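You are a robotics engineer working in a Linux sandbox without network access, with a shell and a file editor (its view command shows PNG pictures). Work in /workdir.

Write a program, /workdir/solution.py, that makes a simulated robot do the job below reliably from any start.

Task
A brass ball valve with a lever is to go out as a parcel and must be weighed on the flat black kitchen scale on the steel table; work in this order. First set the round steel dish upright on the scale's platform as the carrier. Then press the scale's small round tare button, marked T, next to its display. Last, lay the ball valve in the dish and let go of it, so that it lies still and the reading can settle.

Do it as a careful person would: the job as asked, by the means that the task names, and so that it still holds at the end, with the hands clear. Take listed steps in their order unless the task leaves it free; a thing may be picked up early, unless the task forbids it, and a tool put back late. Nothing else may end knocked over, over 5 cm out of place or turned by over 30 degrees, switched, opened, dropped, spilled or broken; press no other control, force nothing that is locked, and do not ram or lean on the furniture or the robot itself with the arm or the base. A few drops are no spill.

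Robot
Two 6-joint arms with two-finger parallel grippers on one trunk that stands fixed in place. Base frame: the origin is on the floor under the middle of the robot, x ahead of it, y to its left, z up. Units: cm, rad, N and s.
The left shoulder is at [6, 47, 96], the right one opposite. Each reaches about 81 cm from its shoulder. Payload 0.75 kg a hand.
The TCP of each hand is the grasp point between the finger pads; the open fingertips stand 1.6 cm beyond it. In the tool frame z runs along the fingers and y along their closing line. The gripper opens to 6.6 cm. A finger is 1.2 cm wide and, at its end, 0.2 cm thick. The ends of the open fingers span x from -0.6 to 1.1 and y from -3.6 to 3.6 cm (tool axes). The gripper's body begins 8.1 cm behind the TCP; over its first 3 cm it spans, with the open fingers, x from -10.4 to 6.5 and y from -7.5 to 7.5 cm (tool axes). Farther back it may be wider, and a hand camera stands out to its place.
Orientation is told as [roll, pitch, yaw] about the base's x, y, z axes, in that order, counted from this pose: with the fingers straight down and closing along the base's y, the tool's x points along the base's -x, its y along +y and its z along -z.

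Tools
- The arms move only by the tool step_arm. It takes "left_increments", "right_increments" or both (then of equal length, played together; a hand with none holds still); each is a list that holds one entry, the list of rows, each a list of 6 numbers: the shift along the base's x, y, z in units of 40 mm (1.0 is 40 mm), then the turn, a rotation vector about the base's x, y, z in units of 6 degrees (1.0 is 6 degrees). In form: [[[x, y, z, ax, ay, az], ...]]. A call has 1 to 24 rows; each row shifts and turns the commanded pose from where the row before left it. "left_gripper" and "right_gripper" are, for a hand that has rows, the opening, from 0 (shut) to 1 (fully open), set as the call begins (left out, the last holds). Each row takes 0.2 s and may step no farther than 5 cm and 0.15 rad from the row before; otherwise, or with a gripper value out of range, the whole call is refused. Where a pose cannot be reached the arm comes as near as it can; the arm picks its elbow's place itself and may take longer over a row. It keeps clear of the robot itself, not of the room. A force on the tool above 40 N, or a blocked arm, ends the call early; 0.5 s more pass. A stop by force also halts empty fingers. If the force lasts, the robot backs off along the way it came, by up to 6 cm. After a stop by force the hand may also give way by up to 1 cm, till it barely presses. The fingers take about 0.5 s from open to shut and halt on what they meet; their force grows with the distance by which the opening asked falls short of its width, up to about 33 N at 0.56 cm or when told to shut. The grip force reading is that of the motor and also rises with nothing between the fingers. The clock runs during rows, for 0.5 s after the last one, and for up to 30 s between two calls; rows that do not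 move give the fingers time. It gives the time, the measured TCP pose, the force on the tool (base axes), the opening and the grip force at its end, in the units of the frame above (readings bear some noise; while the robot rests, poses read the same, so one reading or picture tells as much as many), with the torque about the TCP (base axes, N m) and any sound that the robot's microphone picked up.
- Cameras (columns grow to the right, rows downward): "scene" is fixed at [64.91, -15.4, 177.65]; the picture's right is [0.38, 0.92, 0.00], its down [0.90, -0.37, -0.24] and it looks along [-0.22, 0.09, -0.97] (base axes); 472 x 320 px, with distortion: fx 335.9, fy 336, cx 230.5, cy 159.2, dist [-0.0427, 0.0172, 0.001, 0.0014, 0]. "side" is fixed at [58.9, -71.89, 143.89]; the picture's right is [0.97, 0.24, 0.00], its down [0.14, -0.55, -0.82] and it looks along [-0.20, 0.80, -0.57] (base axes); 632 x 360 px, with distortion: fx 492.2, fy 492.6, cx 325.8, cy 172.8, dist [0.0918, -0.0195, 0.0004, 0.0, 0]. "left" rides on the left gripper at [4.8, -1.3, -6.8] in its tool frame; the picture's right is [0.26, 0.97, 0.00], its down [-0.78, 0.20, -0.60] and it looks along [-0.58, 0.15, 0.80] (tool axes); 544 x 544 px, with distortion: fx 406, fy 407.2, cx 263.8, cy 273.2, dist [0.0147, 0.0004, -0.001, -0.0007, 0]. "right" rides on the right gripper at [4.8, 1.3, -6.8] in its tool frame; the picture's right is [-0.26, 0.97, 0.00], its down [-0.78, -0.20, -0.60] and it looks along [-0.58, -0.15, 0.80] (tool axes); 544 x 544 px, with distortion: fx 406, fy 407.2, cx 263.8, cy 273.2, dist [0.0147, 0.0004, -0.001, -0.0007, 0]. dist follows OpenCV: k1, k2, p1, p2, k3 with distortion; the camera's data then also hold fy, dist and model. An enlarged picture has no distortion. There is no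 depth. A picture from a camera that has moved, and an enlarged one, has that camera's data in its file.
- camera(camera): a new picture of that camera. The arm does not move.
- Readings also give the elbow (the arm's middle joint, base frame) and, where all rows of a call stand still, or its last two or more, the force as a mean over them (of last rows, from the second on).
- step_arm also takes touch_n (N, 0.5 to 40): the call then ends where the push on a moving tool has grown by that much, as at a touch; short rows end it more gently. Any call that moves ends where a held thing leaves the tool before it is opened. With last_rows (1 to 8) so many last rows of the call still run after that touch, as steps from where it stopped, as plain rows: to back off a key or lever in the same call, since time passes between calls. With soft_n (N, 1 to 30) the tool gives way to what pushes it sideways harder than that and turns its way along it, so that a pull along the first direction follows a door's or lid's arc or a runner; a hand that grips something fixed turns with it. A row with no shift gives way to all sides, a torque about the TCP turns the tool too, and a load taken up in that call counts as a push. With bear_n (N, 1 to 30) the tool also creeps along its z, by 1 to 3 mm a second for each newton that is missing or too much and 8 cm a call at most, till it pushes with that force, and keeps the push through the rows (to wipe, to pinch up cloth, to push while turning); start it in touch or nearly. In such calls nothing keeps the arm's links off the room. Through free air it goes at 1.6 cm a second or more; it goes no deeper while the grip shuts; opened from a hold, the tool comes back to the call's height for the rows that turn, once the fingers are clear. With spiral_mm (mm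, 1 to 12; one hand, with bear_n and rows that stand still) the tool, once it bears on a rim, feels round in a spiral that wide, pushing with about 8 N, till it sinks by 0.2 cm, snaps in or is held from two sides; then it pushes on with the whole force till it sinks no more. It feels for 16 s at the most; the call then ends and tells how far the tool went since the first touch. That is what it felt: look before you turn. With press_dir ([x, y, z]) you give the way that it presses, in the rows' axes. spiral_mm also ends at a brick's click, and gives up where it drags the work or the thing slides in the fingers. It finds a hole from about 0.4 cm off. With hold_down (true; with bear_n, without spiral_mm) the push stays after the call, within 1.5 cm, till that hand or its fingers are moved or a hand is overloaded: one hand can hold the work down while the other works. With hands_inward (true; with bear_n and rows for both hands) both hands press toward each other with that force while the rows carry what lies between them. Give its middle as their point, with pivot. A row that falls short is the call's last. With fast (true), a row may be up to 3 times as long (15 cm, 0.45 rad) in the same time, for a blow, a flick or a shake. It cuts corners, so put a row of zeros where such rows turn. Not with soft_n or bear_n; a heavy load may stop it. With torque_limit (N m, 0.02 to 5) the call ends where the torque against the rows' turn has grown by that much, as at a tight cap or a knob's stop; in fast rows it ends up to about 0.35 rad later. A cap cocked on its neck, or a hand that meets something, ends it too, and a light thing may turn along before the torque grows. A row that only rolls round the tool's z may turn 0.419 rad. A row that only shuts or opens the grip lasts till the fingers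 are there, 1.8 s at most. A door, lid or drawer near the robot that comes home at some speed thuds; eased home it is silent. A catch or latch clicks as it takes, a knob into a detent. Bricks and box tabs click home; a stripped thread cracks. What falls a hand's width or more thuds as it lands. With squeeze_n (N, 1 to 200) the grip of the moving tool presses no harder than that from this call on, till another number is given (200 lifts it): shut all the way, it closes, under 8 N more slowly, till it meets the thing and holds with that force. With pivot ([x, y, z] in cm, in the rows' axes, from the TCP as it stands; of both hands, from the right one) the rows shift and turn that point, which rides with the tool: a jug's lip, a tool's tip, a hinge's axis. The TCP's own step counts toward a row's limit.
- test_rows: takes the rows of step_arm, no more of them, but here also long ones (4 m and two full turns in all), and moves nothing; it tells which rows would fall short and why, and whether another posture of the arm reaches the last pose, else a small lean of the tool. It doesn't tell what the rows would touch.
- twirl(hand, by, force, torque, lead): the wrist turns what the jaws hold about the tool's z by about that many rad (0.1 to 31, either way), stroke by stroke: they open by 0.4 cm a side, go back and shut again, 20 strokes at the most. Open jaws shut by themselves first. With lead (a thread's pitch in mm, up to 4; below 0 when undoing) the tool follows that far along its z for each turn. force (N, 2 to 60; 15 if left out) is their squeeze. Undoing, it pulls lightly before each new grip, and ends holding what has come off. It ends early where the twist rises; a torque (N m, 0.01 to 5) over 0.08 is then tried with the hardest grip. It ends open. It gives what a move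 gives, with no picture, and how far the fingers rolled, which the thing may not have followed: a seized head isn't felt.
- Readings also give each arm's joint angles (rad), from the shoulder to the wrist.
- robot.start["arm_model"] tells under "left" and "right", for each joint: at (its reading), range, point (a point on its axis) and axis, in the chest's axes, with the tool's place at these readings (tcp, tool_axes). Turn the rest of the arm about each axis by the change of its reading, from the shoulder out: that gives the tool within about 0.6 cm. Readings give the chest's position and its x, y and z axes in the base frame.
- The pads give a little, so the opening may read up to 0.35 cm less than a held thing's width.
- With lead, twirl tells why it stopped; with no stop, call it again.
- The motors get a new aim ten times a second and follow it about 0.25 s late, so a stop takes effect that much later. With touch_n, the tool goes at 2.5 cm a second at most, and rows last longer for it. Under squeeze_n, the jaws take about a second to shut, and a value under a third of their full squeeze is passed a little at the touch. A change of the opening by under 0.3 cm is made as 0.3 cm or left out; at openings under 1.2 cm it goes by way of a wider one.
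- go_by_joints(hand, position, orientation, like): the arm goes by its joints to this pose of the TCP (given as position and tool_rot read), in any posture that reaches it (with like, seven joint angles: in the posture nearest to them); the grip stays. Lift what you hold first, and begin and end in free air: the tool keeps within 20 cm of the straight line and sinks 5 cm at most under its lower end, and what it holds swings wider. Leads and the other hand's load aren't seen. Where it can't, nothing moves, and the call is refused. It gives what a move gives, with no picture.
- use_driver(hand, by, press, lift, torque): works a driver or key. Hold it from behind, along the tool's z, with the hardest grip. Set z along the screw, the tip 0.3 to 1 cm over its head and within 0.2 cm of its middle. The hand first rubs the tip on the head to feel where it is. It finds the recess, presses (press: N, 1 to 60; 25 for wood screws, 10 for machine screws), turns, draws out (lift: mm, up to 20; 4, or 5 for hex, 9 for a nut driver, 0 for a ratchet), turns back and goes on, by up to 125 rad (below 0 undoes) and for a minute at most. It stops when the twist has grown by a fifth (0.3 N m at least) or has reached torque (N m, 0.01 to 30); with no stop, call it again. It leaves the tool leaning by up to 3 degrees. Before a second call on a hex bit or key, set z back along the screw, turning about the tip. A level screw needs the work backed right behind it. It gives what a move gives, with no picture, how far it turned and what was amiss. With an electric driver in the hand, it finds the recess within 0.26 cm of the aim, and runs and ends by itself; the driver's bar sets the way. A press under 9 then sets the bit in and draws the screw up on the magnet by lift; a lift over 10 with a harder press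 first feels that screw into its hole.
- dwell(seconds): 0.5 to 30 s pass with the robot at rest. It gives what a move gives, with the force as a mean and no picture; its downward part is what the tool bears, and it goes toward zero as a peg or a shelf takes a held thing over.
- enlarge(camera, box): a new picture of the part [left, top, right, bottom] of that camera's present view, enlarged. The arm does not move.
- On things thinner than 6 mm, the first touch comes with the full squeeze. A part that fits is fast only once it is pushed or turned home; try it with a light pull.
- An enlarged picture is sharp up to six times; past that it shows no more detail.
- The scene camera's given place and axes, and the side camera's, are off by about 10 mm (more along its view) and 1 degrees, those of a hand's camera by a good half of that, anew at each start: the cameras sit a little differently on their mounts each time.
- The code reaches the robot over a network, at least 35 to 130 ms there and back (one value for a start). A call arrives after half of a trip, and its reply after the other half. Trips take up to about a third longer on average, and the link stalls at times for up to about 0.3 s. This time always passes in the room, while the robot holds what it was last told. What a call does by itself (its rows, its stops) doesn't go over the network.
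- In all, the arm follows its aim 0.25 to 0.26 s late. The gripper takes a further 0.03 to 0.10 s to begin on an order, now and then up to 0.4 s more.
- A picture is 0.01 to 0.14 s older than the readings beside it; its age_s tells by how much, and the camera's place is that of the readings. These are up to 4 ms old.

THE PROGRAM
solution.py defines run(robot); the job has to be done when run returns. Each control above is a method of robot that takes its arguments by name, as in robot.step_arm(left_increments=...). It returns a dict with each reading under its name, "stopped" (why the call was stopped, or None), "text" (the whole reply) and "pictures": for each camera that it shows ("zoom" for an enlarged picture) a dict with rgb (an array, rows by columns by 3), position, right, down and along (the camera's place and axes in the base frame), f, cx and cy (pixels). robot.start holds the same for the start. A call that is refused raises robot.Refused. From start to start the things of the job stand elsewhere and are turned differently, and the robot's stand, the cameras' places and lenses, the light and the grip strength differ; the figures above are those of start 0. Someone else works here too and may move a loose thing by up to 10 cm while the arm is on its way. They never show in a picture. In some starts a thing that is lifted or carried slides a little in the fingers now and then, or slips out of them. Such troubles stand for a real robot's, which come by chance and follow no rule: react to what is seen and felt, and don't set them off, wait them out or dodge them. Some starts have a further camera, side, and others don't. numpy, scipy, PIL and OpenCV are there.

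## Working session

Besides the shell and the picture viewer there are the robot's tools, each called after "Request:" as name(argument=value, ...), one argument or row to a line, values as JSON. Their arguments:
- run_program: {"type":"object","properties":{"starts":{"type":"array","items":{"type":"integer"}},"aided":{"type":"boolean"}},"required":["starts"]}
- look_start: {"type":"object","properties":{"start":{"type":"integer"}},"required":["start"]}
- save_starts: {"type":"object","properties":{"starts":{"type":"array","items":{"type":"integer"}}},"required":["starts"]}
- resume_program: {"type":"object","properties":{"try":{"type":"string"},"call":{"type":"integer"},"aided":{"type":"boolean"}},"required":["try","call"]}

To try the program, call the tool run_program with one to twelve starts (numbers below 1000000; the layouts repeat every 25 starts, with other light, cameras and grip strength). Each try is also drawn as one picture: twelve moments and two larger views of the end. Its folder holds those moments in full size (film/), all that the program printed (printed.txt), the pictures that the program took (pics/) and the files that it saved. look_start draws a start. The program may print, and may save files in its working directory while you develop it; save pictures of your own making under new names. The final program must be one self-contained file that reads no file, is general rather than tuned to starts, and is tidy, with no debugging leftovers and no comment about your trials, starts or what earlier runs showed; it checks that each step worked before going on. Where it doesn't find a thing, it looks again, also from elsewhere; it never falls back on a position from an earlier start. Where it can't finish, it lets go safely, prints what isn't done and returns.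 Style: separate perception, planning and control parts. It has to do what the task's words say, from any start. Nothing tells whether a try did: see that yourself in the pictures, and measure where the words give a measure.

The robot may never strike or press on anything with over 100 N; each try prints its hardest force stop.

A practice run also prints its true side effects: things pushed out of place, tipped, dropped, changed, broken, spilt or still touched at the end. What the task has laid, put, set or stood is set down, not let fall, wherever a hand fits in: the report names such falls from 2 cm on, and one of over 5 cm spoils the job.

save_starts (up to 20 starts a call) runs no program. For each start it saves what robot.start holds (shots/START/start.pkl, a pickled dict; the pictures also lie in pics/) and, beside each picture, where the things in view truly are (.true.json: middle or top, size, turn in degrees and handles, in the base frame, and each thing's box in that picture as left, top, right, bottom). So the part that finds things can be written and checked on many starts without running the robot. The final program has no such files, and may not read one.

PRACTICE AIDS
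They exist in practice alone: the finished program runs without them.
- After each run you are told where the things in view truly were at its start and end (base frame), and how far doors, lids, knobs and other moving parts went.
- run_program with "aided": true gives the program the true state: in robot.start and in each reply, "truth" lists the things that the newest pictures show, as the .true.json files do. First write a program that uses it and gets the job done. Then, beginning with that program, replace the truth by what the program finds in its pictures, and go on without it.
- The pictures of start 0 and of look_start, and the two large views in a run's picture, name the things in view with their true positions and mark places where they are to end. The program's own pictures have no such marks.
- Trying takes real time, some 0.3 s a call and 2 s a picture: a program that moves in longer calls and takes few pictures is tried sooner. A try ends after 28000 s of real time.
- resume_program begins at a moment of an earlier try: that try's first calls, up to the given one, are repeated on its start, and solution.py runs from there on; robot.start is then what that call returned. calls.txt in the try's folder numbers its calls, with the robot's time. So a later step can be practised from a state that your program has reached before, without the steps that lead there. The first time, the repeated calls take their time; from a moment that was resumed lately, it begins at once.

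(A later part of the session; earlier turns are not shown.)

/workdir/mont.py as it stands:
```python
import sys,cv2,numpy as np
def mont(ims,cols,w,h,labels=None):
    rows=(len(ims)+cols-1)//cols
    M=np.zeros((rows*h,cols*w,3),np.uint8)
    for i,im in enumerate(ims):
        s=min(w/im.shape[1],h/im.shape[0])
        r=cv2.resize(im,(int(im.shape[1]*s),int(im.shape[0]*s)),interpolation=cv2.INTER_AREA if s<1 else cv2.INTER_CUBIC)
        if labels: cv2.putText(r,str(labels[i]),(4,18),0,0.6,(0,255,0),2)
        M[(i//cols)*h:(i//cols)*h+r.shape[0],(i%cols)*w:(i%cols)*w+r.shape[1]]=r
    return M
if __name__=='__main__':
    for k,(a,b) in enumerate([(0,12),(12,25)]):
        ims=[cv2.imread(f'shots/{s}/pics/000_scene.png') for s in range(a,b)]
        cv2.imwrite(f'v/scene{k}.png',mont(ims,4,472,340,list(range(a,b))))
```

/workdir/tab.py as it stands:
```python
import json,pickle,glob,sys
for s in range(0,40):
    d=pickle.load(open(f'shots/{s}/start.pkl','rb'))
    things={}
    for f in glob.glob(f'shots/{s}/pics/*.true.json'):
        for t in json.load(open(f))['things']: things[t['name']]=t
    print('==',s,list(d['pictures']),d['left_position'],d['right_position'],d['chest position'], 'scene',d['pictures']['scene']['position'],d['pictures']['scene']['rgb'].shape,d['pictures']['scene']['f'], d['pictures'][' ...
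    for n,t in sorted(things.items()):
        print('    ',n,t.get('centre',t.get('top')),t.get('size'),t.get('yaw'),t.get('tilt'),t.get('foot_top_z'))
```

View /workdir/v/scene0.png

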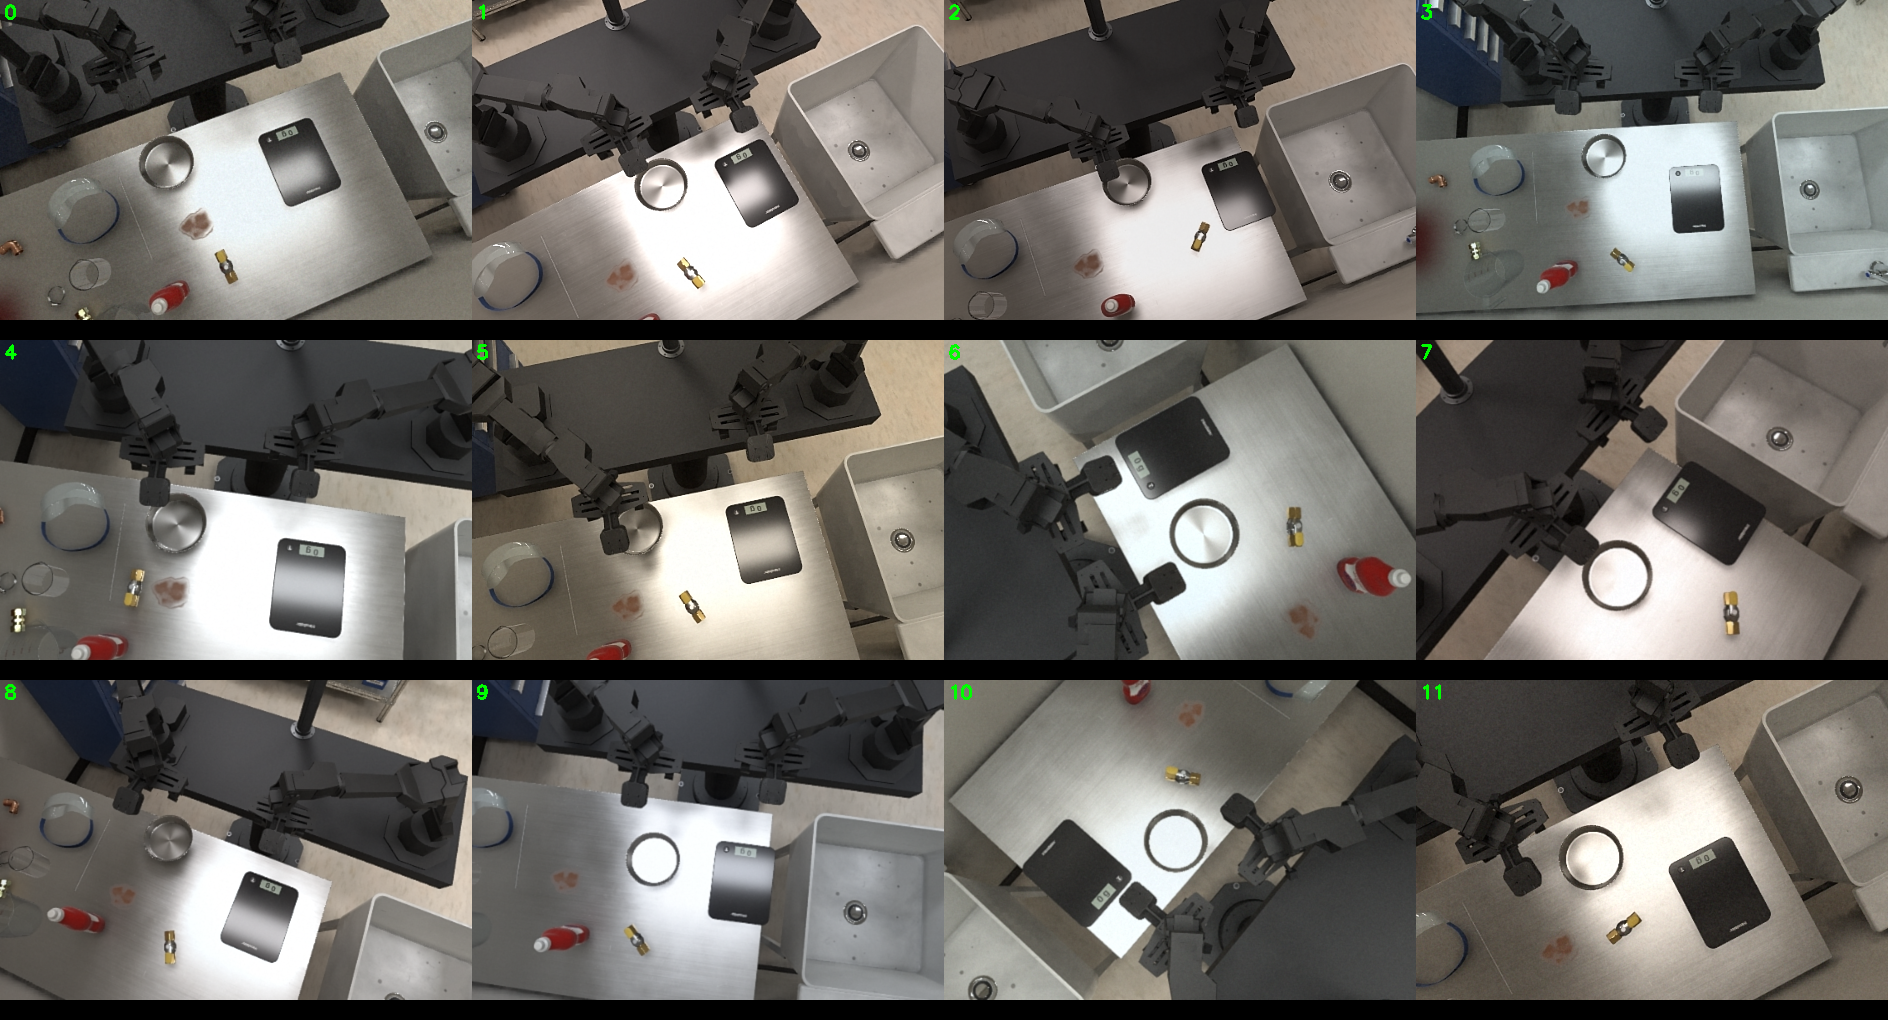

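View /workdir/v/scene1.png

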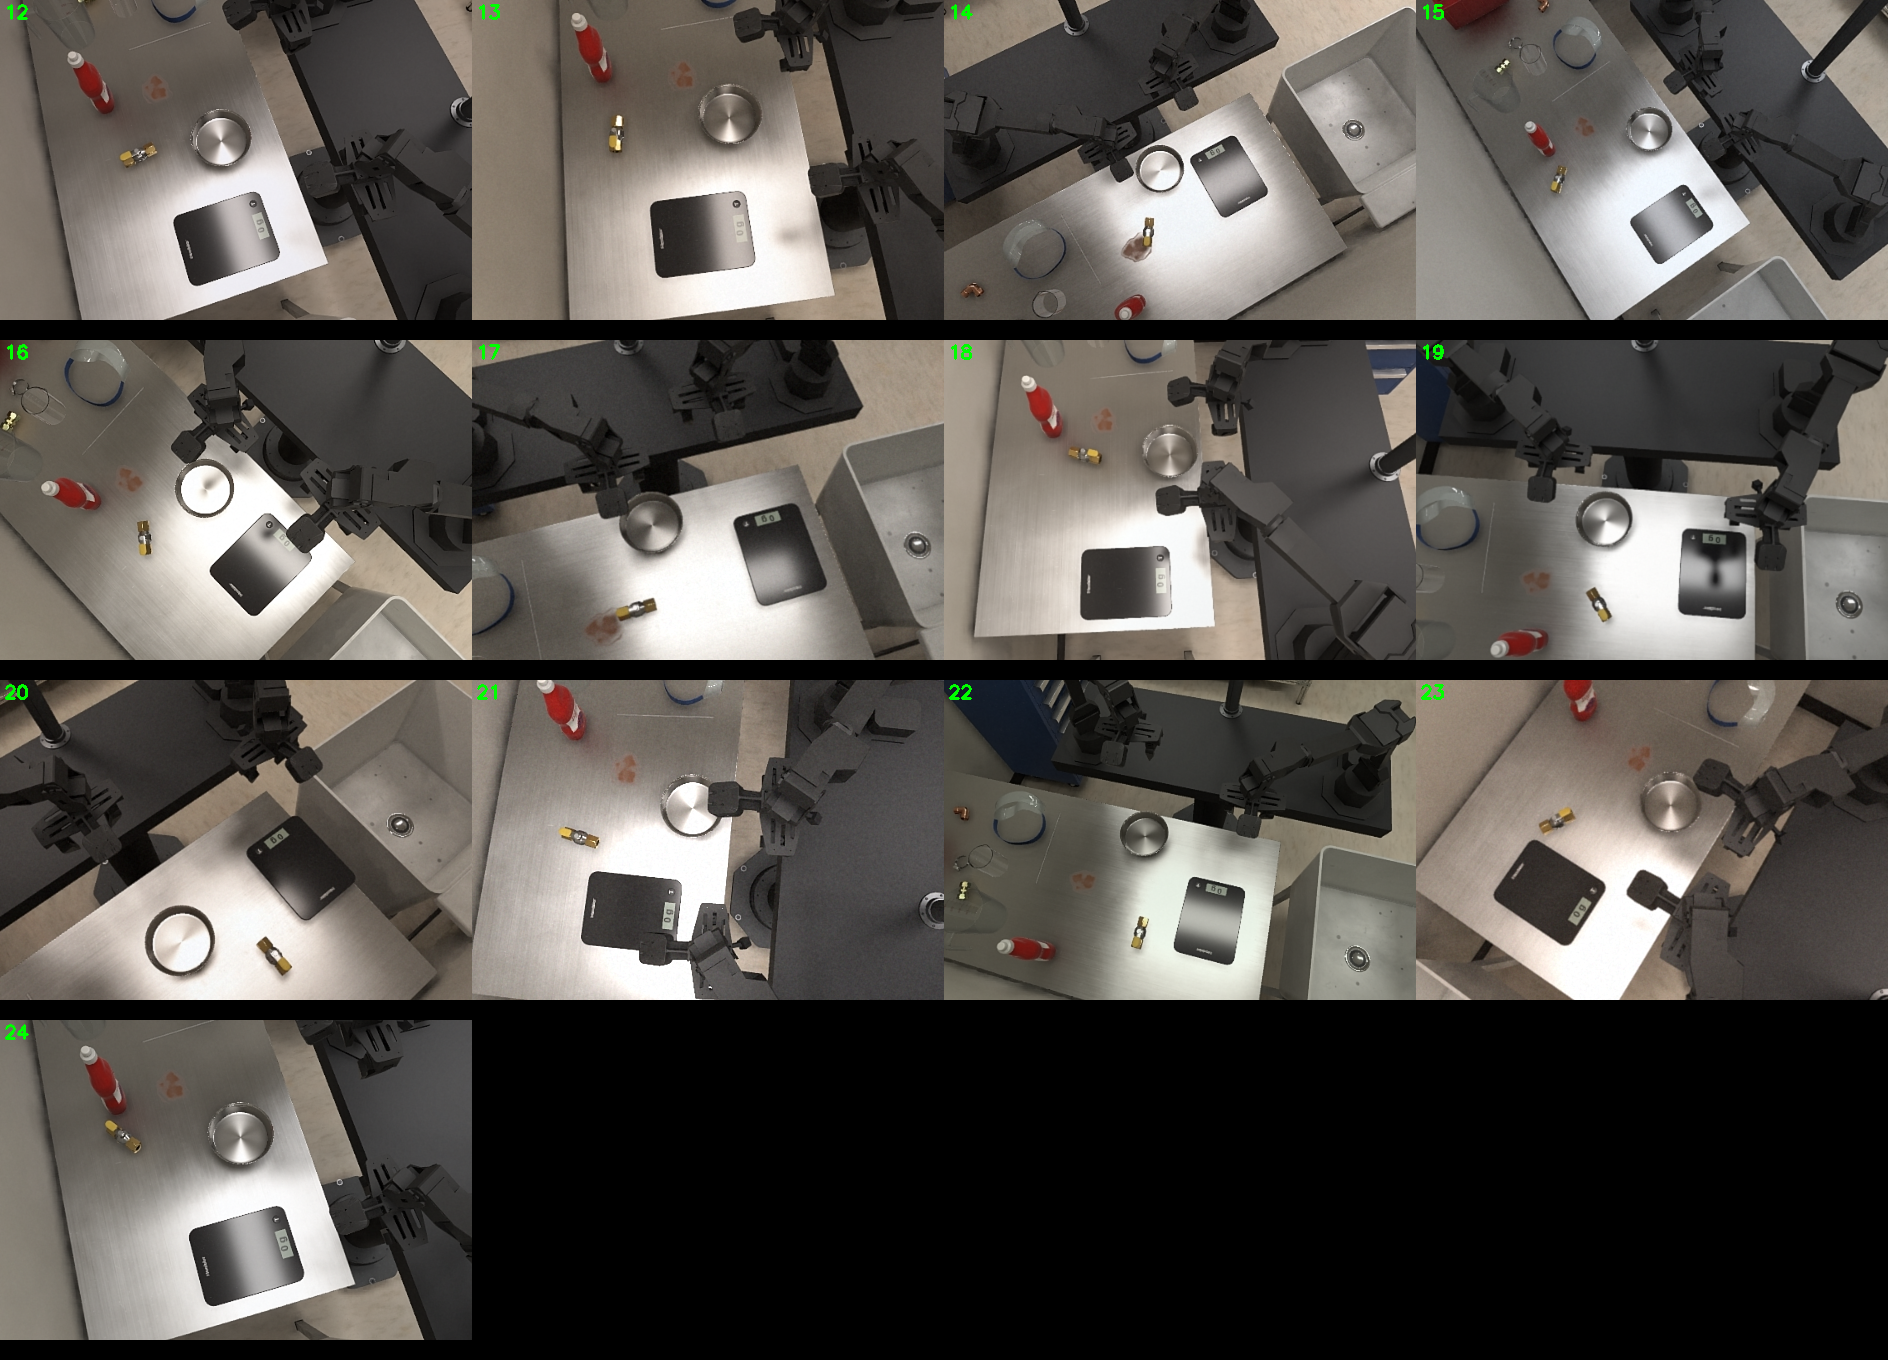

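```bash
cd /workdir; python3 tab.py | grep == | tail -15 | cut -c1-150; python3 - <<'E'
from mont import *
for c in ['left','right']:
    ims=[cv2.imread(f'shots/{s}/pics/000_{c}.png') for s in range(0,12)]
    cv2.imwrite(f'v/{c}0.png',mont(ims,4,450,450,list(range(0,12))))
ims=[cv2.imread(f'shots/{s}/pics/000_side.png') for s in range(0,12)]
cv2.imwrite(f'v/side0.png',mont(ims,3,632,360,list(range(0,12))))
E
```

```text
== 25 ['scene', 'right', 'left', 'side'] [27.84, 8.33, 108.04] [36.37, -20.68, 104.61] [0.01, -0.01, 95.99] scene [ 39.55   1.02 180.06] (320, 472, 3)
== 26 ['scene', 'right', 'left', 'side'] [33.09, 12.69, 104.52] [30.35, -18.24, 107.66] [-0.0, -0.01, 96.0] scene [ 52.46   4.07 177.99] (320, 472, 3)
== 27 ['scene', 'right', 'left', 'side'] [30.19, 18.6, 110.6] [28.38, -5.95, 104.44] [0.01, 0.02, 95.99] scene [ 27.86 -10.82 179.43] (320, 472, 3) 32
== 28 ['scene', 'right', 'left', 'side'] [28.07, 7.41, 110.35] [37.67, -30.89, 109.11] [0.01, 0.01, 96.0] scene [ 53.47  -8.19 180.73] (320, 472, 3) 2
== 29 ['scene', 'right', 'left', 'side'] [28.92, 2.62, 104.42] [34.82, -27.73, 104.62] [0.0, 0.0, 96.01] scene [ 27.12   7.95 180.82] (320, 472, 3) 30
== 30 ['scene', 'right', 'left', 'side'] [27.35, 9.72, 107.87] [30.32, -18.35, 112.41] [0.0, -0.0, 96.0] scene [ 55.12  13.84 176.94] (320, 472, 3) 31
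== 31 ['scene', 'right', 'left', 'side'] [33.27, 12.01, 104.51] [31.88, -15.42, 104.55] [-0.01, 0.0, 96.0] scene [ 63.83  22.39 172.67] (320, 472, 3) 
== 32 ['scene', 'right', 'left', 'side'] [27.65, 8.91, 107.97] [40.8, -25.62, 104.56] [-0.0, -0.01, 95.99] scene [ 59.76  -5.11 175.68] (320, 472, 3) 
== 33 ['scene', 'right', 'left', 'side'] [28.9, 2.76, 104.37] [32.89, -25.86, 109.73] [0.01, -0.01, 96.01] scene [ 55.96  20.48 209.74] (320, 472, 3) 
== 34 ['scene', 'right', 'left', 'side'] [27.89, 8.07, 107.36] [29.56, -19.56, 110.83] [0.0, -0.02, 96.0] scene [ 46.91  10.37 177.08] (320, 472, 3) 4
== 35 ['scene', 'right', 'left', 'side'] [34.72, 23.38, 107.14] [33.01, -12.77, 104.5] [0.01, 0.01, 96.01] scene [ 37.57  12.89 181.37] (320, 472, 3) 
== 36 ['scene', 'right', 'left', 'side'] [34.06, 9.83, 104.45] [32.0, -15.28, 104.51] [-0.0, -0.0, 96.01] scene [ 59.28   3.5  181.9 ] (320, 472, 3) 3
== 37 ['scene', 'right', 'left', 'side'] [33.86, 10.54, 104.51] [31.66, -15.93, 107.88] [0.0, -0.0, 96.0] scene [ 56.42 -10.72 176.43] (320, 472, 3) 3
== 38 ['scene', 'right', 'left', 'side'] [28.52, 5.35, 108.24] [31.21, -16.73, 110.87] [0.02, -0.01, 96.01] scene [ 50.29  21.89 173.26] (320, 472, 3)
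== 39 ['scene', 'right', 'left', 'side'] [35.87, 21.52, 104.6] [32.67, -13.65, 104.54] [-0.01, -0.0, 96.0] scene [ 61.16  -7.7  176.33] (320, 472, 3) 
```

View /workdir/v/right0.png

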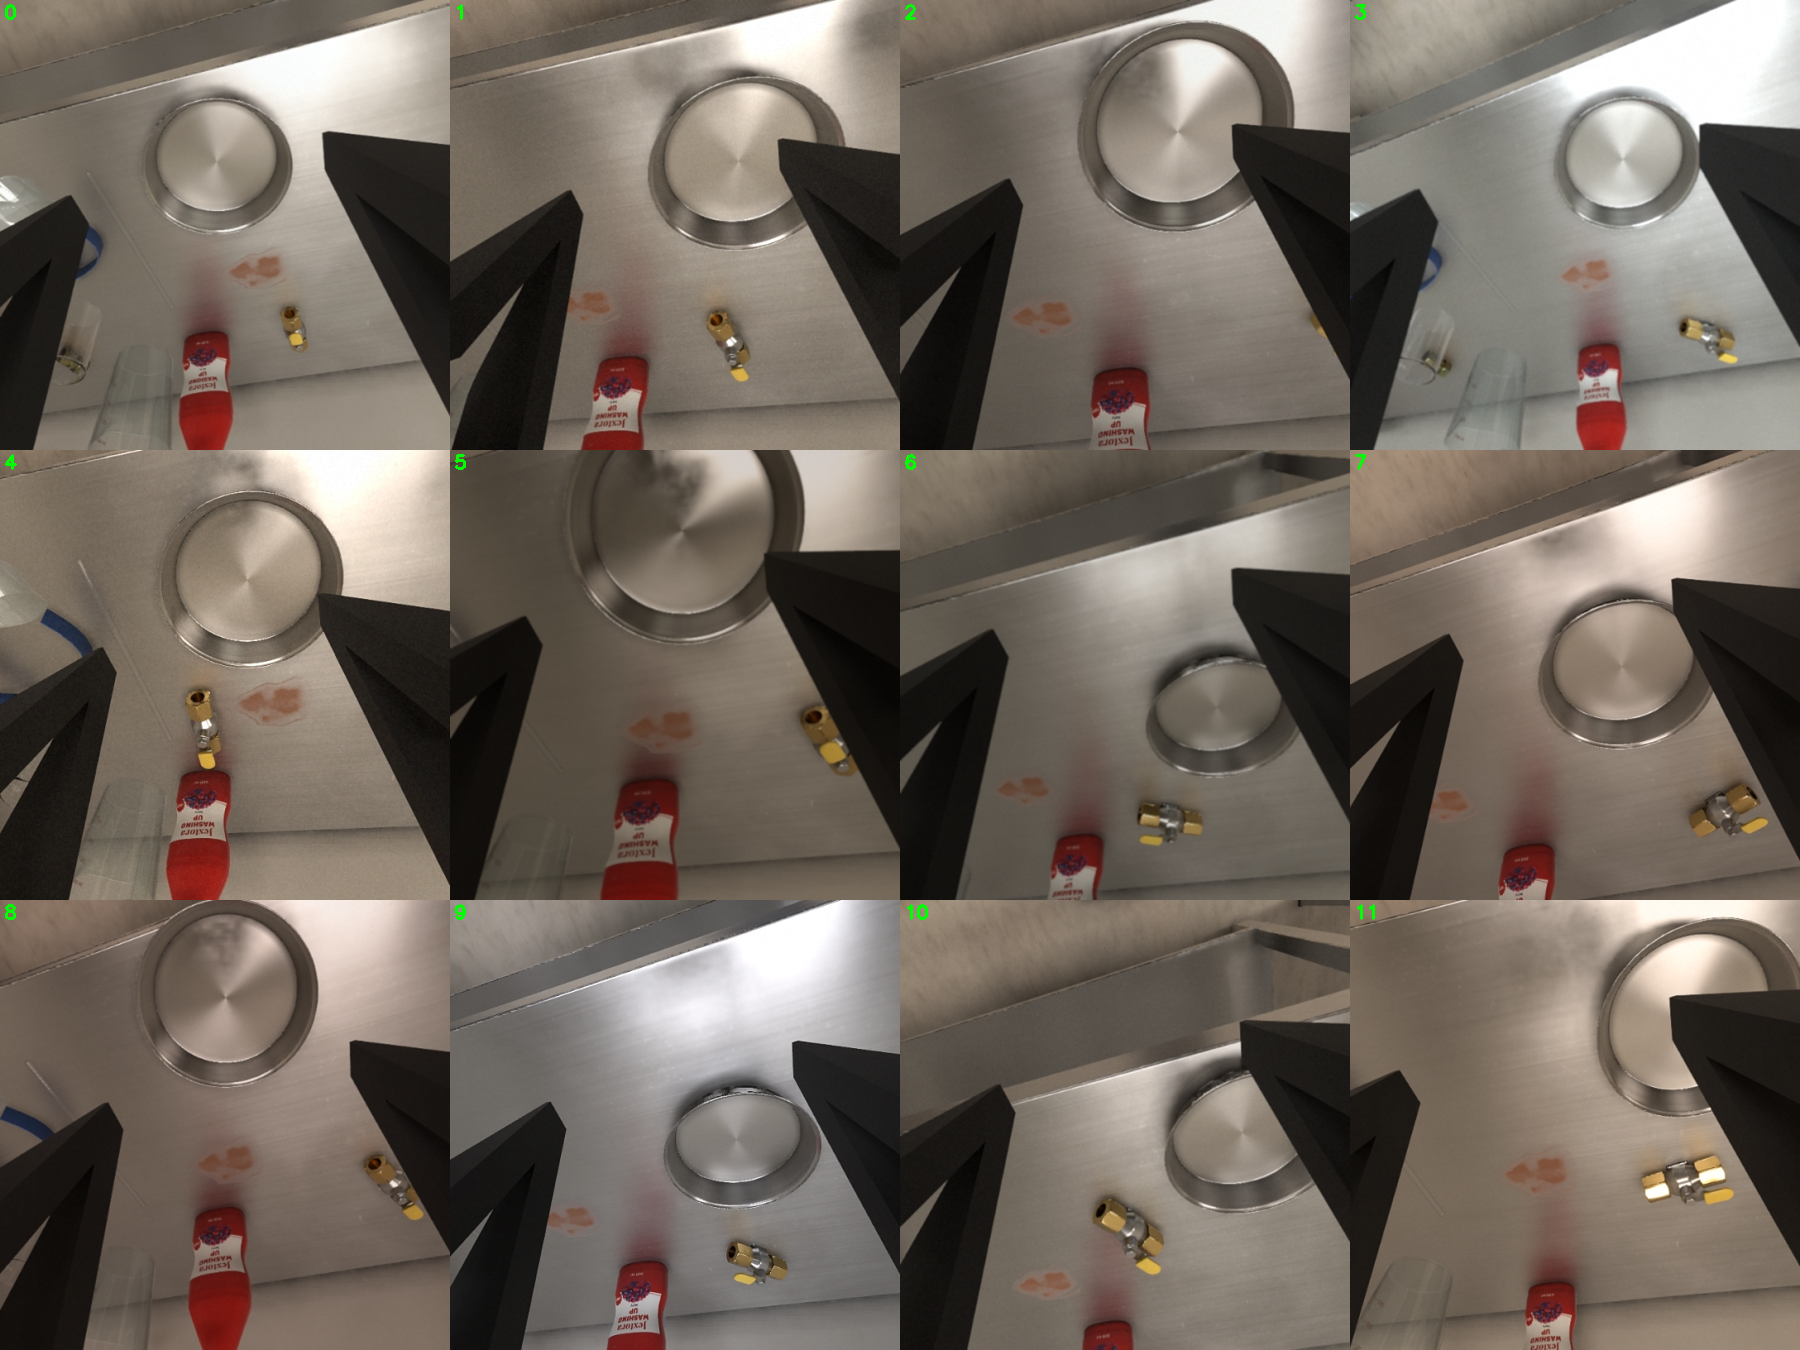

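View /workdir/v/side0.png

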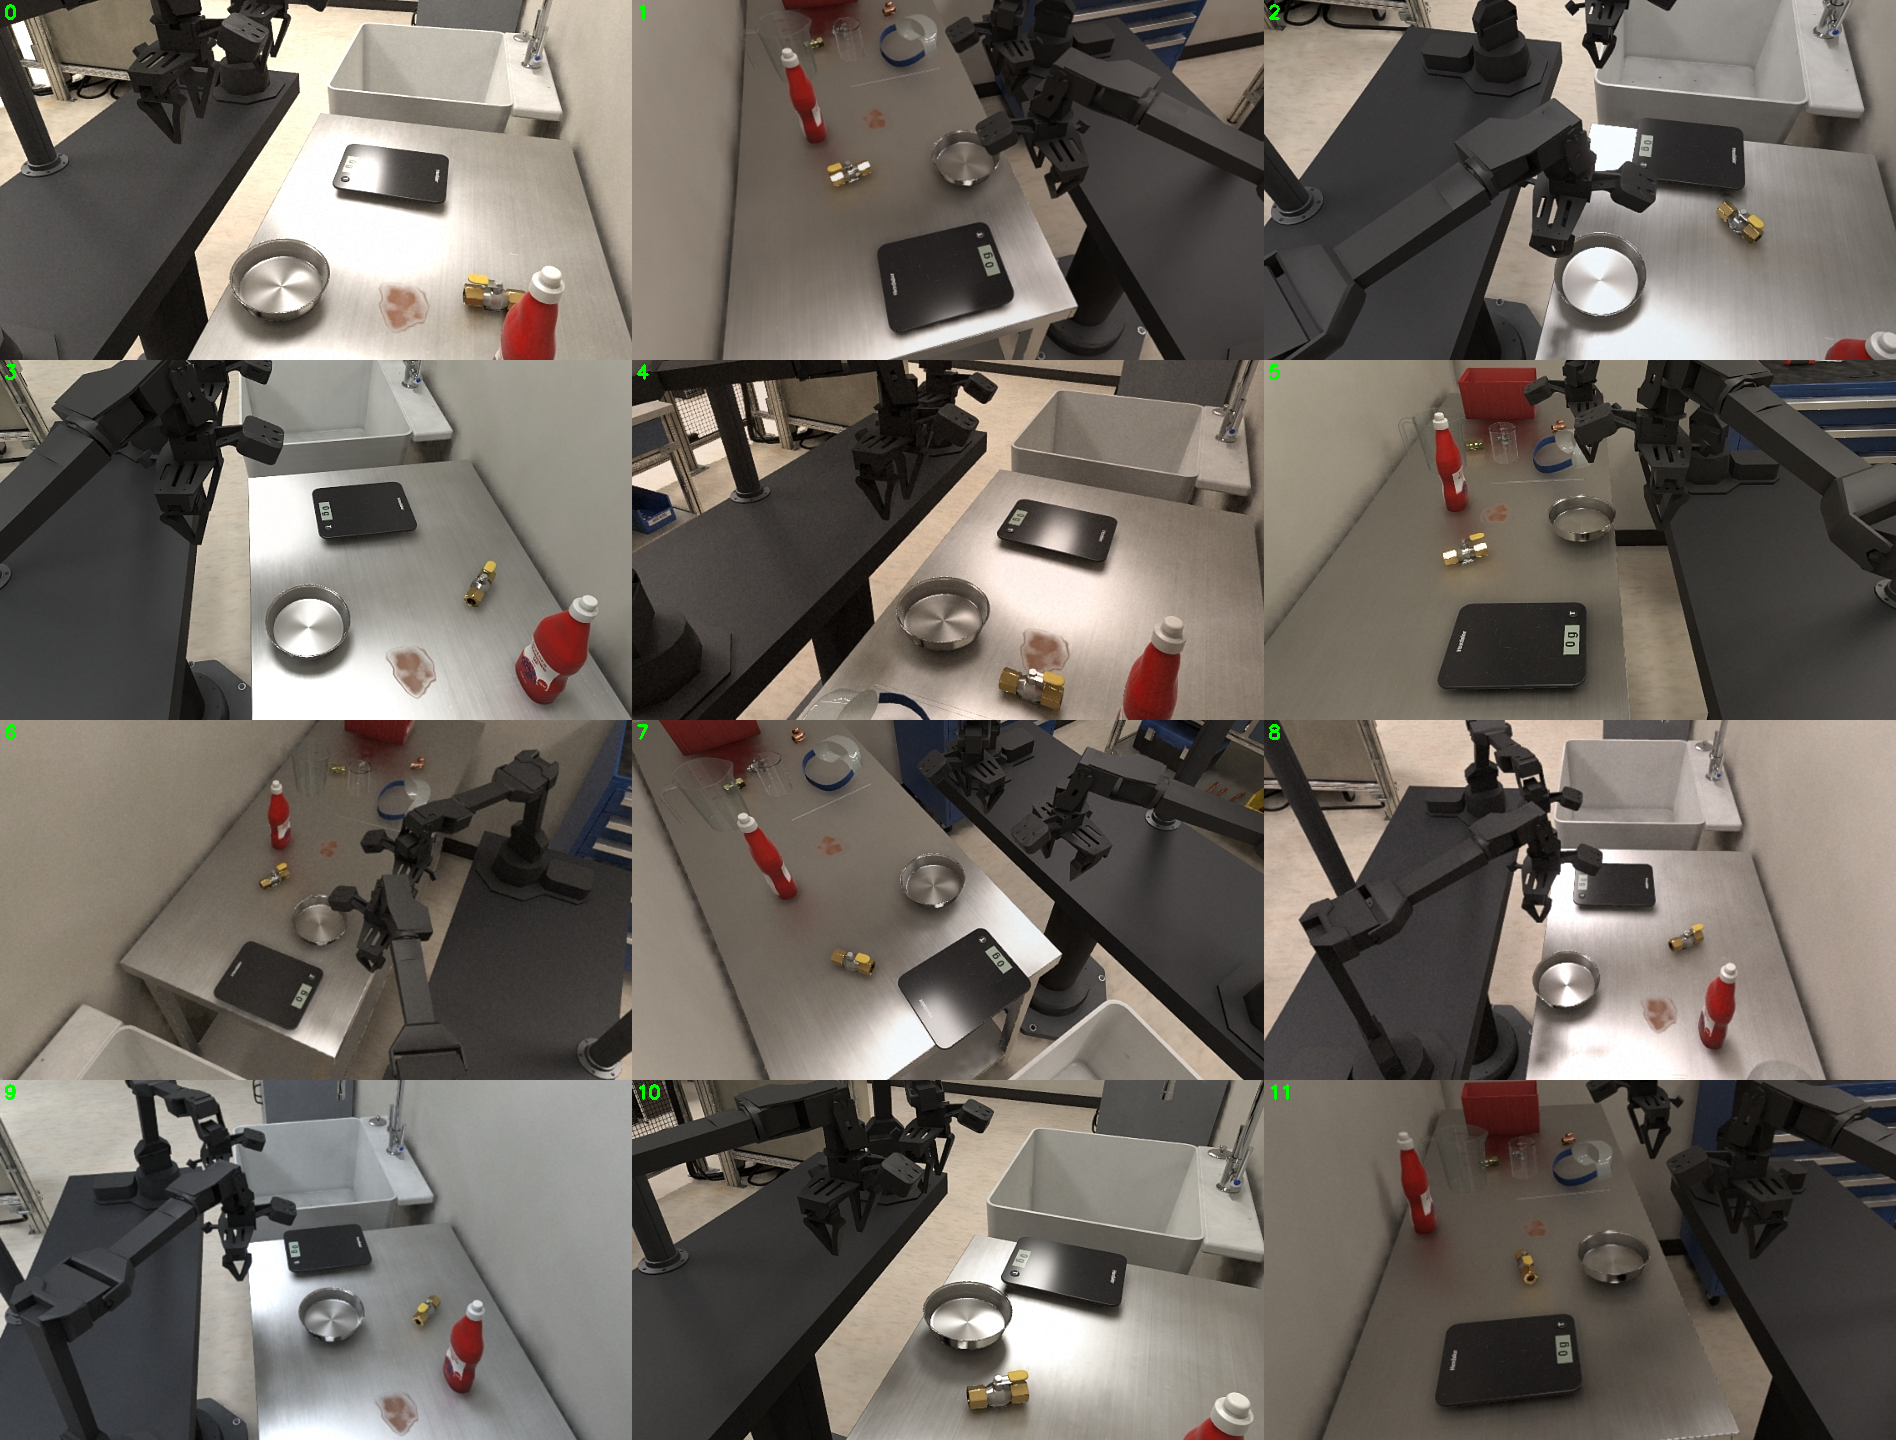

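```bash
cd /workdir; cat > truth.py <<'E'
import json,pickle,glob,numpy as np
def load(s):
    d=pickle.load(open(f'/workdir/shots/{s}/start.pkl','rb'))
    things={}
    for f in glob.glob(f'/workdir/shots/{s}/pics/*.true.json'):
        for t in json.load(open(f))['things']: things[t['name']]=t
    return d,things
E
python3 - <<'E'
from truth import *
L=np.array([6,47]);R=np.array([6,-47])
print('s  dishL dishR | panL panR | btnL btnR| valveL valveR angL angR | bottle-valve dist')
for s in range(25):
    d,t=load(s)
    g=lambda n:np.array(t[n].get('centre',t[n].get('top'))[:2])
    di,pa,bt,va=g('steel parts dish'),g('kitchen scale pan'),g('kitchen scale tare button'),g('ball valve')
    n=np.linalg.norm
    ang=lambda S:(t['ball valve']['yaw']-np.degrees(np.arctan2(*(va-S)[::-1]))+90)%180-90
    b=t.get('washing-up liquid')
    print(f"{s:2d} {n(di-L):5.1f} {n(di-R):5.1f} | {n(pa-L):5.1f} {n(pa-R):5.1f} | {n(bt-L):5.1f} {n(bt-R):5.1f} | {n(va-L):5.1f} {n(va-R):5.1f} {ang(L):4.0f} {ang(R):4.0f} |", va, None if b is None else b['centre'][:2], 'rod',t.get('stirring rod',{}).get('centre'))
m=d['arm_model']['right'];P=np.array(m['point'])
print(n(P[3]-P[1]),n(P[5]-P[3]),n(np.array(m['tcp'])-P[5]))
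names=set()
for s in range(40): names|=set(load(s)[1])
print(names)
print([t for t in json.load(open('shots/1/pics/000_right.true.json'))['things']])
E
```

```text
s  dishL dishR | panL panR | btnL btnR| valveL valveR angL angR | bottle-valve dist
 0  77.8  41.1 |  59.7  75.3 |  55.7  64.6 |  91.8  71.0   50  -19 | [ 70.8 -18. ] None rod [50.0, -36.5, 85.3]
 1  67.7  50.0 |  58.4  77.0 |  54.1  66.4 |  85.5  67.8   61  -14 | [ 65.5 -14.4] [72.0, -30.6] rod [50.0, -46.5, 85.3]
 2  64.0  50.9 |  53.3  85.1 |  47.4  74.9 |  68.3  77.7   -8  -88 | [61.6  7.3] [72.0, -20.6] rod [50.0, -41.5, 85.3]
 3  77.3  43.4 |  65.6  76.2 |  61.5  65.2 |  94.4  75.1   89   23 | [ 75.  -17.4] None rod [50.0, -46.5, 85.3]
 4  78.3  43.1 |  59.7  75.3 |  55.7  64.6 |  93.1  55.1   55  -19 | [ 58.4 -30. ] [72.0, -32.8] rod [50.0, -36.5, 85.3]
 5  74.7  41.7 |  55.4  74.3 |  51.7  63.9 |  79.3  66.8   70  -10 | [61.4 -9.7] [68.0, -31.0] rod [50.0, -41.5, 85.3]
 6  67.0  59.7 |  57.2  78.8 |  52.5  68.3 |  85.3  69.1  -75   31 | [ 66.3 -13.3] None rod None
 7  72.6  49.4 |  61.1  73.6 |  57.4  62.8 |  82.5  73.2  -13  -87 | [67.8 -7.7] None rod None
 8  79.3  38.0 |  58.9  70.5 |  55.8  59.9 |  84.0  69.2   72   -3 | [ 65.7 -12.1] [68.3, -36.0] rod [50.0, -46.5, 85.3]
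 9  77.4  52.3 |  61.7  72.9 |  58.1  62.0 |  92.5  71.1   89   20 | [ 71.2 -18.6] None rod None
10  59.8  61.2 |  58.5  86.6 |  52.4  76.1 |  75.9  58.5   81   -7 | [ 53.2 -12.4] None rod None
11  71.9  48.6 |  70.6  80.5 |  65.7  69.2 |  82.8  62.8  -29   72 | [ 60.3 -15.5] None rod [50.0, -46.5, 85.3]
12  70.8  53.3 |  59.4  75.8 |  55.3  65.1 |  86.0  68.9   57  -17 | [ 66.5 -14.1] None rod [50.0, -46.5, 85.3]
13  77.9  50.8 |  66.5  77.0 |  62.2  65.9 |  94.7  75.3  -54   60 | [ 75.3 -17.5] [78.1, -36.0] rod [50.0, -46.5, 85.3]
14  57.4  59.0 |  55.4  81.5 |  50.2  71.1 |  76.3  61.1   17  -69 | [ 55.5 -11.1] [72.0, -25.0] rod [50.0, -31.5, 85.3]
15  69.5  48.7 |  57.0  79.1 |  52.3  68.6 |  92.6  74.9   85   17 | [ 74.1 -15.7] None rod [50.0, -41.5, 85.3]
16  65.6  57.2 |  53.1  78.8 |  48.5  68.6 |  80.4  71.1  -84   19 | [65.1 -7.5] [68.7, -26.0] rod [50.0, -36.5, 85.3]
17  61.4  52.1 |  54.0  83.8 |  48.4  73.5 |  78.3  60.4  -38   58 | [ 56.1 -13.2] [72.0, -22.2] rod [50.0, -36.5, 85.3]
18  61.9  54.1 |  51.2  89.4 |  44.4  79.5 |  77.1  70.3   25  -54 | [62.6 -5.3] None rod [50.0, -31.5, 85.3]
19  62.8  54.2 |  53.1  85.4 |  47.1  75.3 |  76.2  70.6   79   -0 | [62.3 -4.4] [72.0, -20.2] rod [50.0, -36.5, 85.3]
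20  67.6  60.3 |  51.7  88.4 |  45.0  78.4 |  69.4  80.6   35  -42 | [64.   8.9] None rod [50.0, -36.5, 85.3]
21  74.0  44.9 |  62.1  72.4 |  58.6  61.6 |  81.9  71.5   31  -45 | [66.2 -8.5] None rod None
22  72.4  45.1 |  67.9  78.2 |  63.4  67.0 |  84.6  72.3   43  -31 | [ 68.3 -10.3] None rod [50.0, -46.5, 85.3]
23  72.6  50.2 |  60.6  84.0 |  55.0  73.3 |  73.7  77.8  -84   20 | [65.4  3.3] None rod [50.0, -36.5, 85.3]
24  81.1  45.9 |  65.3  68.8 |  62.4  57.7 | 102.0  67.7   -2  -66 | [ 71.8 -30.9] None rod None
30.585087869744626 30.00476795444351 19.971301910491462
{'ball valve lever', 'lab beaker', 'washing-up liquid', 'kitchen scale', 'kitchen scale tare button', 'ball valve', 'safety goggles', 'steel parts dish', 'stirring rod', 'kitchen scale pan'}
[{'name': 'steel parts dish', 'centre': [40.8, -11.1, 87.1], 'size': [15.0, 14.6, 4.2], 'yaw': 55.0, 'tilt': 0, 'foot_top_z': [85.0, 89.2], 'box': [239, 90, 479, 303]}, {'name': 'kitchen scale pan', 'top': [53.8, 13.4, 86.8], 'size': [14.6, 14.0], 'yaw': -90.0}, {'name': 'kitchen scale tare button', 'centre': [43.4, 7.9, 86.9], 'handles': [[43.4, 7.9, 87.1]], 'moves': 'slides', 'axis': [0.0, 0.0, -1.0], 'now': -0.0, 'shut_open': [0.0, 0.2]}, {'name': 'ball valve', 'centre': [65.5, -14.4, 87.2], 'size': [8.5, 3.4, 4.4], 'yaw': 15.0, 'tilt': 0, 'foot_top_z': [85.0, 89.4], 'box': [310, 375, 363, 442]}, {'name': 'kitchen scale', 'centre': [52.0, 13.4, 85.9], 'size': [17.0, 22.0, 1.8], 'yaw': -90.0, 'tilt': 0, 'foot_top_z': [85.0, 86.8]}, {'name': 'ball valve lever', 'centre': [66.9, -14.0, 89.8], 'handles': [[68.4, -13.6, 90.1]], 'moves': 'turns', 'axis': [0.0, 0.0, -1.0], 'pivot': [65.5, -14.4, 89.5], 'now': 0.0, 'shut_open': [90.0, 0.0], 'box': [333, 430, 361, 461]}, {'name': 'stirring rod', 'centre': [50.0, -46.5, 85.3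], 'size': [25.0, 0.7, 0.7], 'yaw': 4.0, 'tilt': 0, 'foot_top_z': [85.0, 85.7], 'box': [-20, 323, 59, 408]}, {'name': 'washing-up liquid', 'centre': [72.0, -30.6, 96.2], 'size': [7.8, 5.0, 22.5], 'yaw': -90.0, 'tilt': 0, 'foot_top_z': [85.0, 107.5], 'box': [156, 430, 241, 557]}]
```

```bash
mkdir -p /workdir/dev; cd /workdir
cat > dev/base.py <<'E'
import numpy as np, pickle, time
from scipy.spatial.transform import Rotation as Rot
R0=np.diag([-1.,1.,-1.])
def pose(r,h):
    return np.array(r[h+'_position'],float), Rot.from_euler('xyz',r[h+'_tool_rot']).as_matrix()@R0
class X:
    def __init__(s,robot):
        s.r=robot; s.last=robot.start; s.log=[]
    def rec(s,tag,r):
        s.log.append((tag,r)); 
        if 'left_position' in r: s.last=r
        return r
    def go(s,h,p,R,step=3.0,astep=0.12,grip=None,hold=0,tag='go',**kw):
        p0,Ra=pose(s.last,h)
        d=np.array(p)-p0; w=Rot.from_matrix(R@Ra.T).as_rotvec()
        n=int(max(1,np.ceil(np.linalg.norm(d)/step),np.ceil(np.linalg.norm(w)/astep)))
        rows=[list(map(float,np.r_[d/n/4,w/n/np.radians(6)]))]*n+[[0.]*6]*hold
        for i in range(0,len(rows),24):
            a={h+'_increments':[rows[i:i+24]]}
            if grip is not None: a[h+'_gripper']=grip
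            t=time.time()
            r=s.rec(tag,s.r.step_arm(**a,**kw))
            q,Q=pose(r,h)
            print(tag,h,'t',r['clock'],'real %.1f'%(time.time()-t),'err',np.round(q-p,2),np.round(np.degrees(Rot.from_matrix(Q@R.T).as_rotvec()),1),'F',r[h+'_contact_force'],'w',r[h+'_gripper_width'],r[h+'_gripper_force'],r['stopped'],list(r.get('pictures',{})))
        return r
    def shot(s,c,tag='shot',box=None):
        t=time.time()
        r=s.r.camera(camera=c) if box is None else s.r.enlarge(camera=c,box=box)
        s.log.append((tag,dict(r,state={k:v for k,v in s.last.items() if k!='pictures'})))
        print('shot',c,tag,'real %.1f'%(time.time()-t),r.get('clock'),{k:v['rgb'].shape for k,v in r['pictures'].items()})
        return r
    def save(s): pickle.dump(s.log,open('log.pkl','wb'))
def ori(az,tilt,roll=0):
    "tool leaning by tilt (deg) toward azimuth az, rolled about own z"
    return (Rot.from_euler('z',az,degrees=True)*Rot.from_euler('y',-tilt,degrees=True)*Rot.from_euler('z',roll,degrees=True)).as_matrix()@R0
E
cat > dev/e1.py <<'E'
def run(robot):
    x=X(robot)
    try:
        r=x.go('left',[40,11,106],ori(0,0))
        print(r['text']); print([k for k in r])
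        x.go('left',[40,11,106],ori(0,0))
        x.go('left',[40,11,106],ori(0,0))
        r=x.shot('left','scale'); print(r['text'],[k for k in r])
        r=x.shot('left','zoom',[150,100,350,300]); print(r['text'],{k:v for k,v in r['pictures']['zoom'].items() if k!='rgb'})
        for p,o in [([44,11,98],(0,0)),([50,11,102],(0,-15)),([52,11,104],(0,-30)),([44,20,100],(-40,0)),([44,20,100],(-40,15)),([42,22,98],(-40,30)),([48,20,104],(-90,0)),([46,4,104],(40,0)),([44,11,98],(0,0))]:
            x.go('left',p,ori(*o)); x.go('left',p,ori(*o)); x.shot('left','scale')
        x.go('left',[35,30,112],ori(0,0))
        for p,o in [([34,-23,104],(0,0)),([36,-23,97],(0,0)),([40,-23,100],(0,-25)),([58,-20,102],(15,10)),([64,-19,96],(15,25)),([67,-18.5,93],(8,35))]:
            x.go('right',p,ori(*o)); x.go('right',p,ori(*o)); x.shot('right','r')
        x.shot('side','side'); x.shot('scene','scene')
        x.shot('side','sidez',[330,150,630,350])
        x.go('right',[50,-20,108],ori(0,0),grip=0.0); x.shot('right','shut')
        x.go('right',[50,-20,108],ori(0,0),grip=0.5,hold=4); x.shot('right','half')
        x.shot('side','side'); x.shot('scene','scene')
    finally: x.save()
E
cat dev/base.py dev/e1.py > solution.py
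```

```text
(no output)
```

Request:
run_program(
  starts=[0],
  aided=true,
)

```text
start 0: the program ran to its end; ended at 48 s after 60 calls; force stops 0; side effects: none; picture: runs/003_start0/film.png
truly, at the start (base frame, cm): steel parts dish middle [39.5, -23.2, 87.1], turned -26.0 degrees; kitchen scale pan top [53.8, 11.2, 86.8], turned -90.0 degrees; kitchen scale tare button middle [43.4, 5.7, 86.9], slid to -0.0 (shut 0.0, open 0.2); ball valve middle [70.8, -18.0, 87.2], turned -175.0 degrees; kitchen scale middle [52.0, 11.2, 85.9], turned -90.0 degrees; stirring rod middle [50.0, -36.5, 85.3], turned 4.0 degrees; safety goggles middle [44.0, -48.0, 88.7], turned -70.0 degrees
truly, at the end (base frame, cm): steel parts dish middle [39.5, -23.2, 87.1], turned -26.0 degrees; kitchen scale pan top [53.8, 11.2, 86.8], turned -90.0 degrees; kitchen scale tare button middle [43.4, 5.7, 86.9], slid to -0.0 (shut 0.0, open 0.2); ball valve middle [76.2, -26.0, 87.2], turned 167.0 degrees; stirring rod middle [50.0, -36.5, 85.3], turned 4.0 degrees; washing-up liquid middle [72.0, -32.8, 96.2], turned -90.0 degrees; ball valve lever middle [74.8, -25.6, 89.8], turned to 0.0 degrees (shut 90.0, open 0.0); safety goggles middle [44.0, -48.0, 88.7], turned -70.0 degrees; lab beaker middle [59.8, -50.0, 89.7], turned 0.0 degrees; kitchen scale middle [52.0, 11.2, 85.9], turned -90.0 degrees; measuring jug middle [76.5, -45.0, 92.2], turned 0.0 degrees
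truly, parts that move: kitchen scale tare button slides from 0 (shut) to 2 (open) mm: -0 at the start, -0 to -0 on the way, -0 at the end; ball valve lever turns from 90 (shut) to 0 (open) degrees: 0 at the start, 0 to 0 on the way, 0 at the end
real 1.0 err [ 0.04 -0.25 -1.63] [1.6 0.9 0.2] F [21.8, -19.1, 2.5] w 6.59 0.0 None []
go left t 26.6 real 0.7 err [-0.26 -0.15 -0.27] [0.5 0.2 0.3] F [18.5, -18.9, 4.3] w 6.59 0.0 None []
shot left scale real 0.9 None {'left': (544, 544, 3)}
go left t 29.2 real 2.1 err [ 0.66 -0.16  1.38] [-1.4 -0.6 -0.1] F [12.4, -6.6, 6.7] w 6.59 0.0 None []
go right t 30.7 real 1.1 err [-0.3  -0.08  0.79] [ 0.3 -0.5  0.2] F [0.6, 0.8, 6.7] w 6.59 0.1 None []
go right t 31.5 real 0.5 err [ 0.07 -0.05 -0.02] [ 0.3 -0.  -0.2] F [0.3, 0.5, 6.8] w 6.59 0.1 None []
shot right r real 0.9 None {'right': (544, 544, 3)}
go right t 32.9 real 1.1 err [-0.11  0.11  0.  ] [0.2 0.2 0.2] F [1.5, 1.8, 6.7] w 6.59 0.0 None []
go right t 33.7 real 0.7 err [ 0.01 -0.02 -0.2 ] [-0.2  0.1  0. ] F [-2.7, 0.2, 4.6] w 6.59 0.0 None []
shot right r real 0.9 None {'right': (544, 544, 3)}
go right t 35.3 real 1.3 err [ 0.01  0.02 -0.49] [-0.6 -0.2 -0.1] F [-17.5, -10.1, -5.4] w 6.59 0.0 None []
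go right t 36.3 real 1.1 err [ 0.19 -0.03  0.  ] [0.  0.5 0. ] F [-7.2, -2.0, -0.2] w 6.59 0.0 None []
shot right r real 0.9 None {'right': (544, 544, 3)}
go right t 38.5 real 1.8 err [-0.32  0.02  0.11] [ 0.6 -0.   0.3] F [-9.7, -3.9, -1.5] w 6.59 0.0 None []
go right t 39.4 real 0.5 err [-0.28  0.04 -0.27] [0.4 0.3 0.4] F [-7.7, -4.2, -0.6] w 6.59 0.1 None []
shot right r real 0.8 None {'right': (544, 544, 3)}
go right t 40.7 real 0.7 err [-0.44 -0.1  -1.72] [-0.7  2.1  0.2] F [-3.7, -2.1, -1.6] w 6.59 0.0 None []
go right t 41.5 real 0.8 err [ 0.27  0.05 -0.43] [-0.1 -0.1 -0. ] F [-11.3, -5.6, -6.4] w 6.59 0.0 None []
shot right r real 0.8 None {'right': (544, 544, 3)}
go right t 42.7 real 1.0 err [ 0.09 -0.26  0.64] [-0.1 -0.7 -0.3] F [19.1, 8.9, 3.1] w 6.59 0.1 None []
go right t 43.6 real 1.3 err [ 0.03 -0.08  0.67] [ 0.  -0.9 -0.3] F [7.3, 3.7, 3.3] w 6.59 0.2 None []
shot right r real 0.8 None {'right': (544, 544, 3)}
shot side side real 0.8 None {'side': (360, 632, 3)}
shot scene scene real 0.6 None {'scene': (320, 472, 3)}
shot side sidez real 0.9 None {'zoom': (357, 632, 3)}
go right t 46.4 real 2.8 err [ 2.58  0.38 -1.59] [ 0.4 -5.2  1. ] F [7.7, 4.6, 1.1] w 0.0 25.9 None []
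shot right shut real 0.9 None {'right': (544, 544, 3)}
go right t 47.6 real 1.4 err [ 1.11  0.05 -0.92] [ 0.3 -1.9  0.5] F [-4.2, -2.0, -3.9] w 3.29 0.0 None []
shot right half real 0.8 None {'right': (544, 544, 3)}
shot side side real 0.7 None {'side': (360, 632, 3)}
shot scene scene real 0.5 None {'scene': (320, 472, 3)}
```

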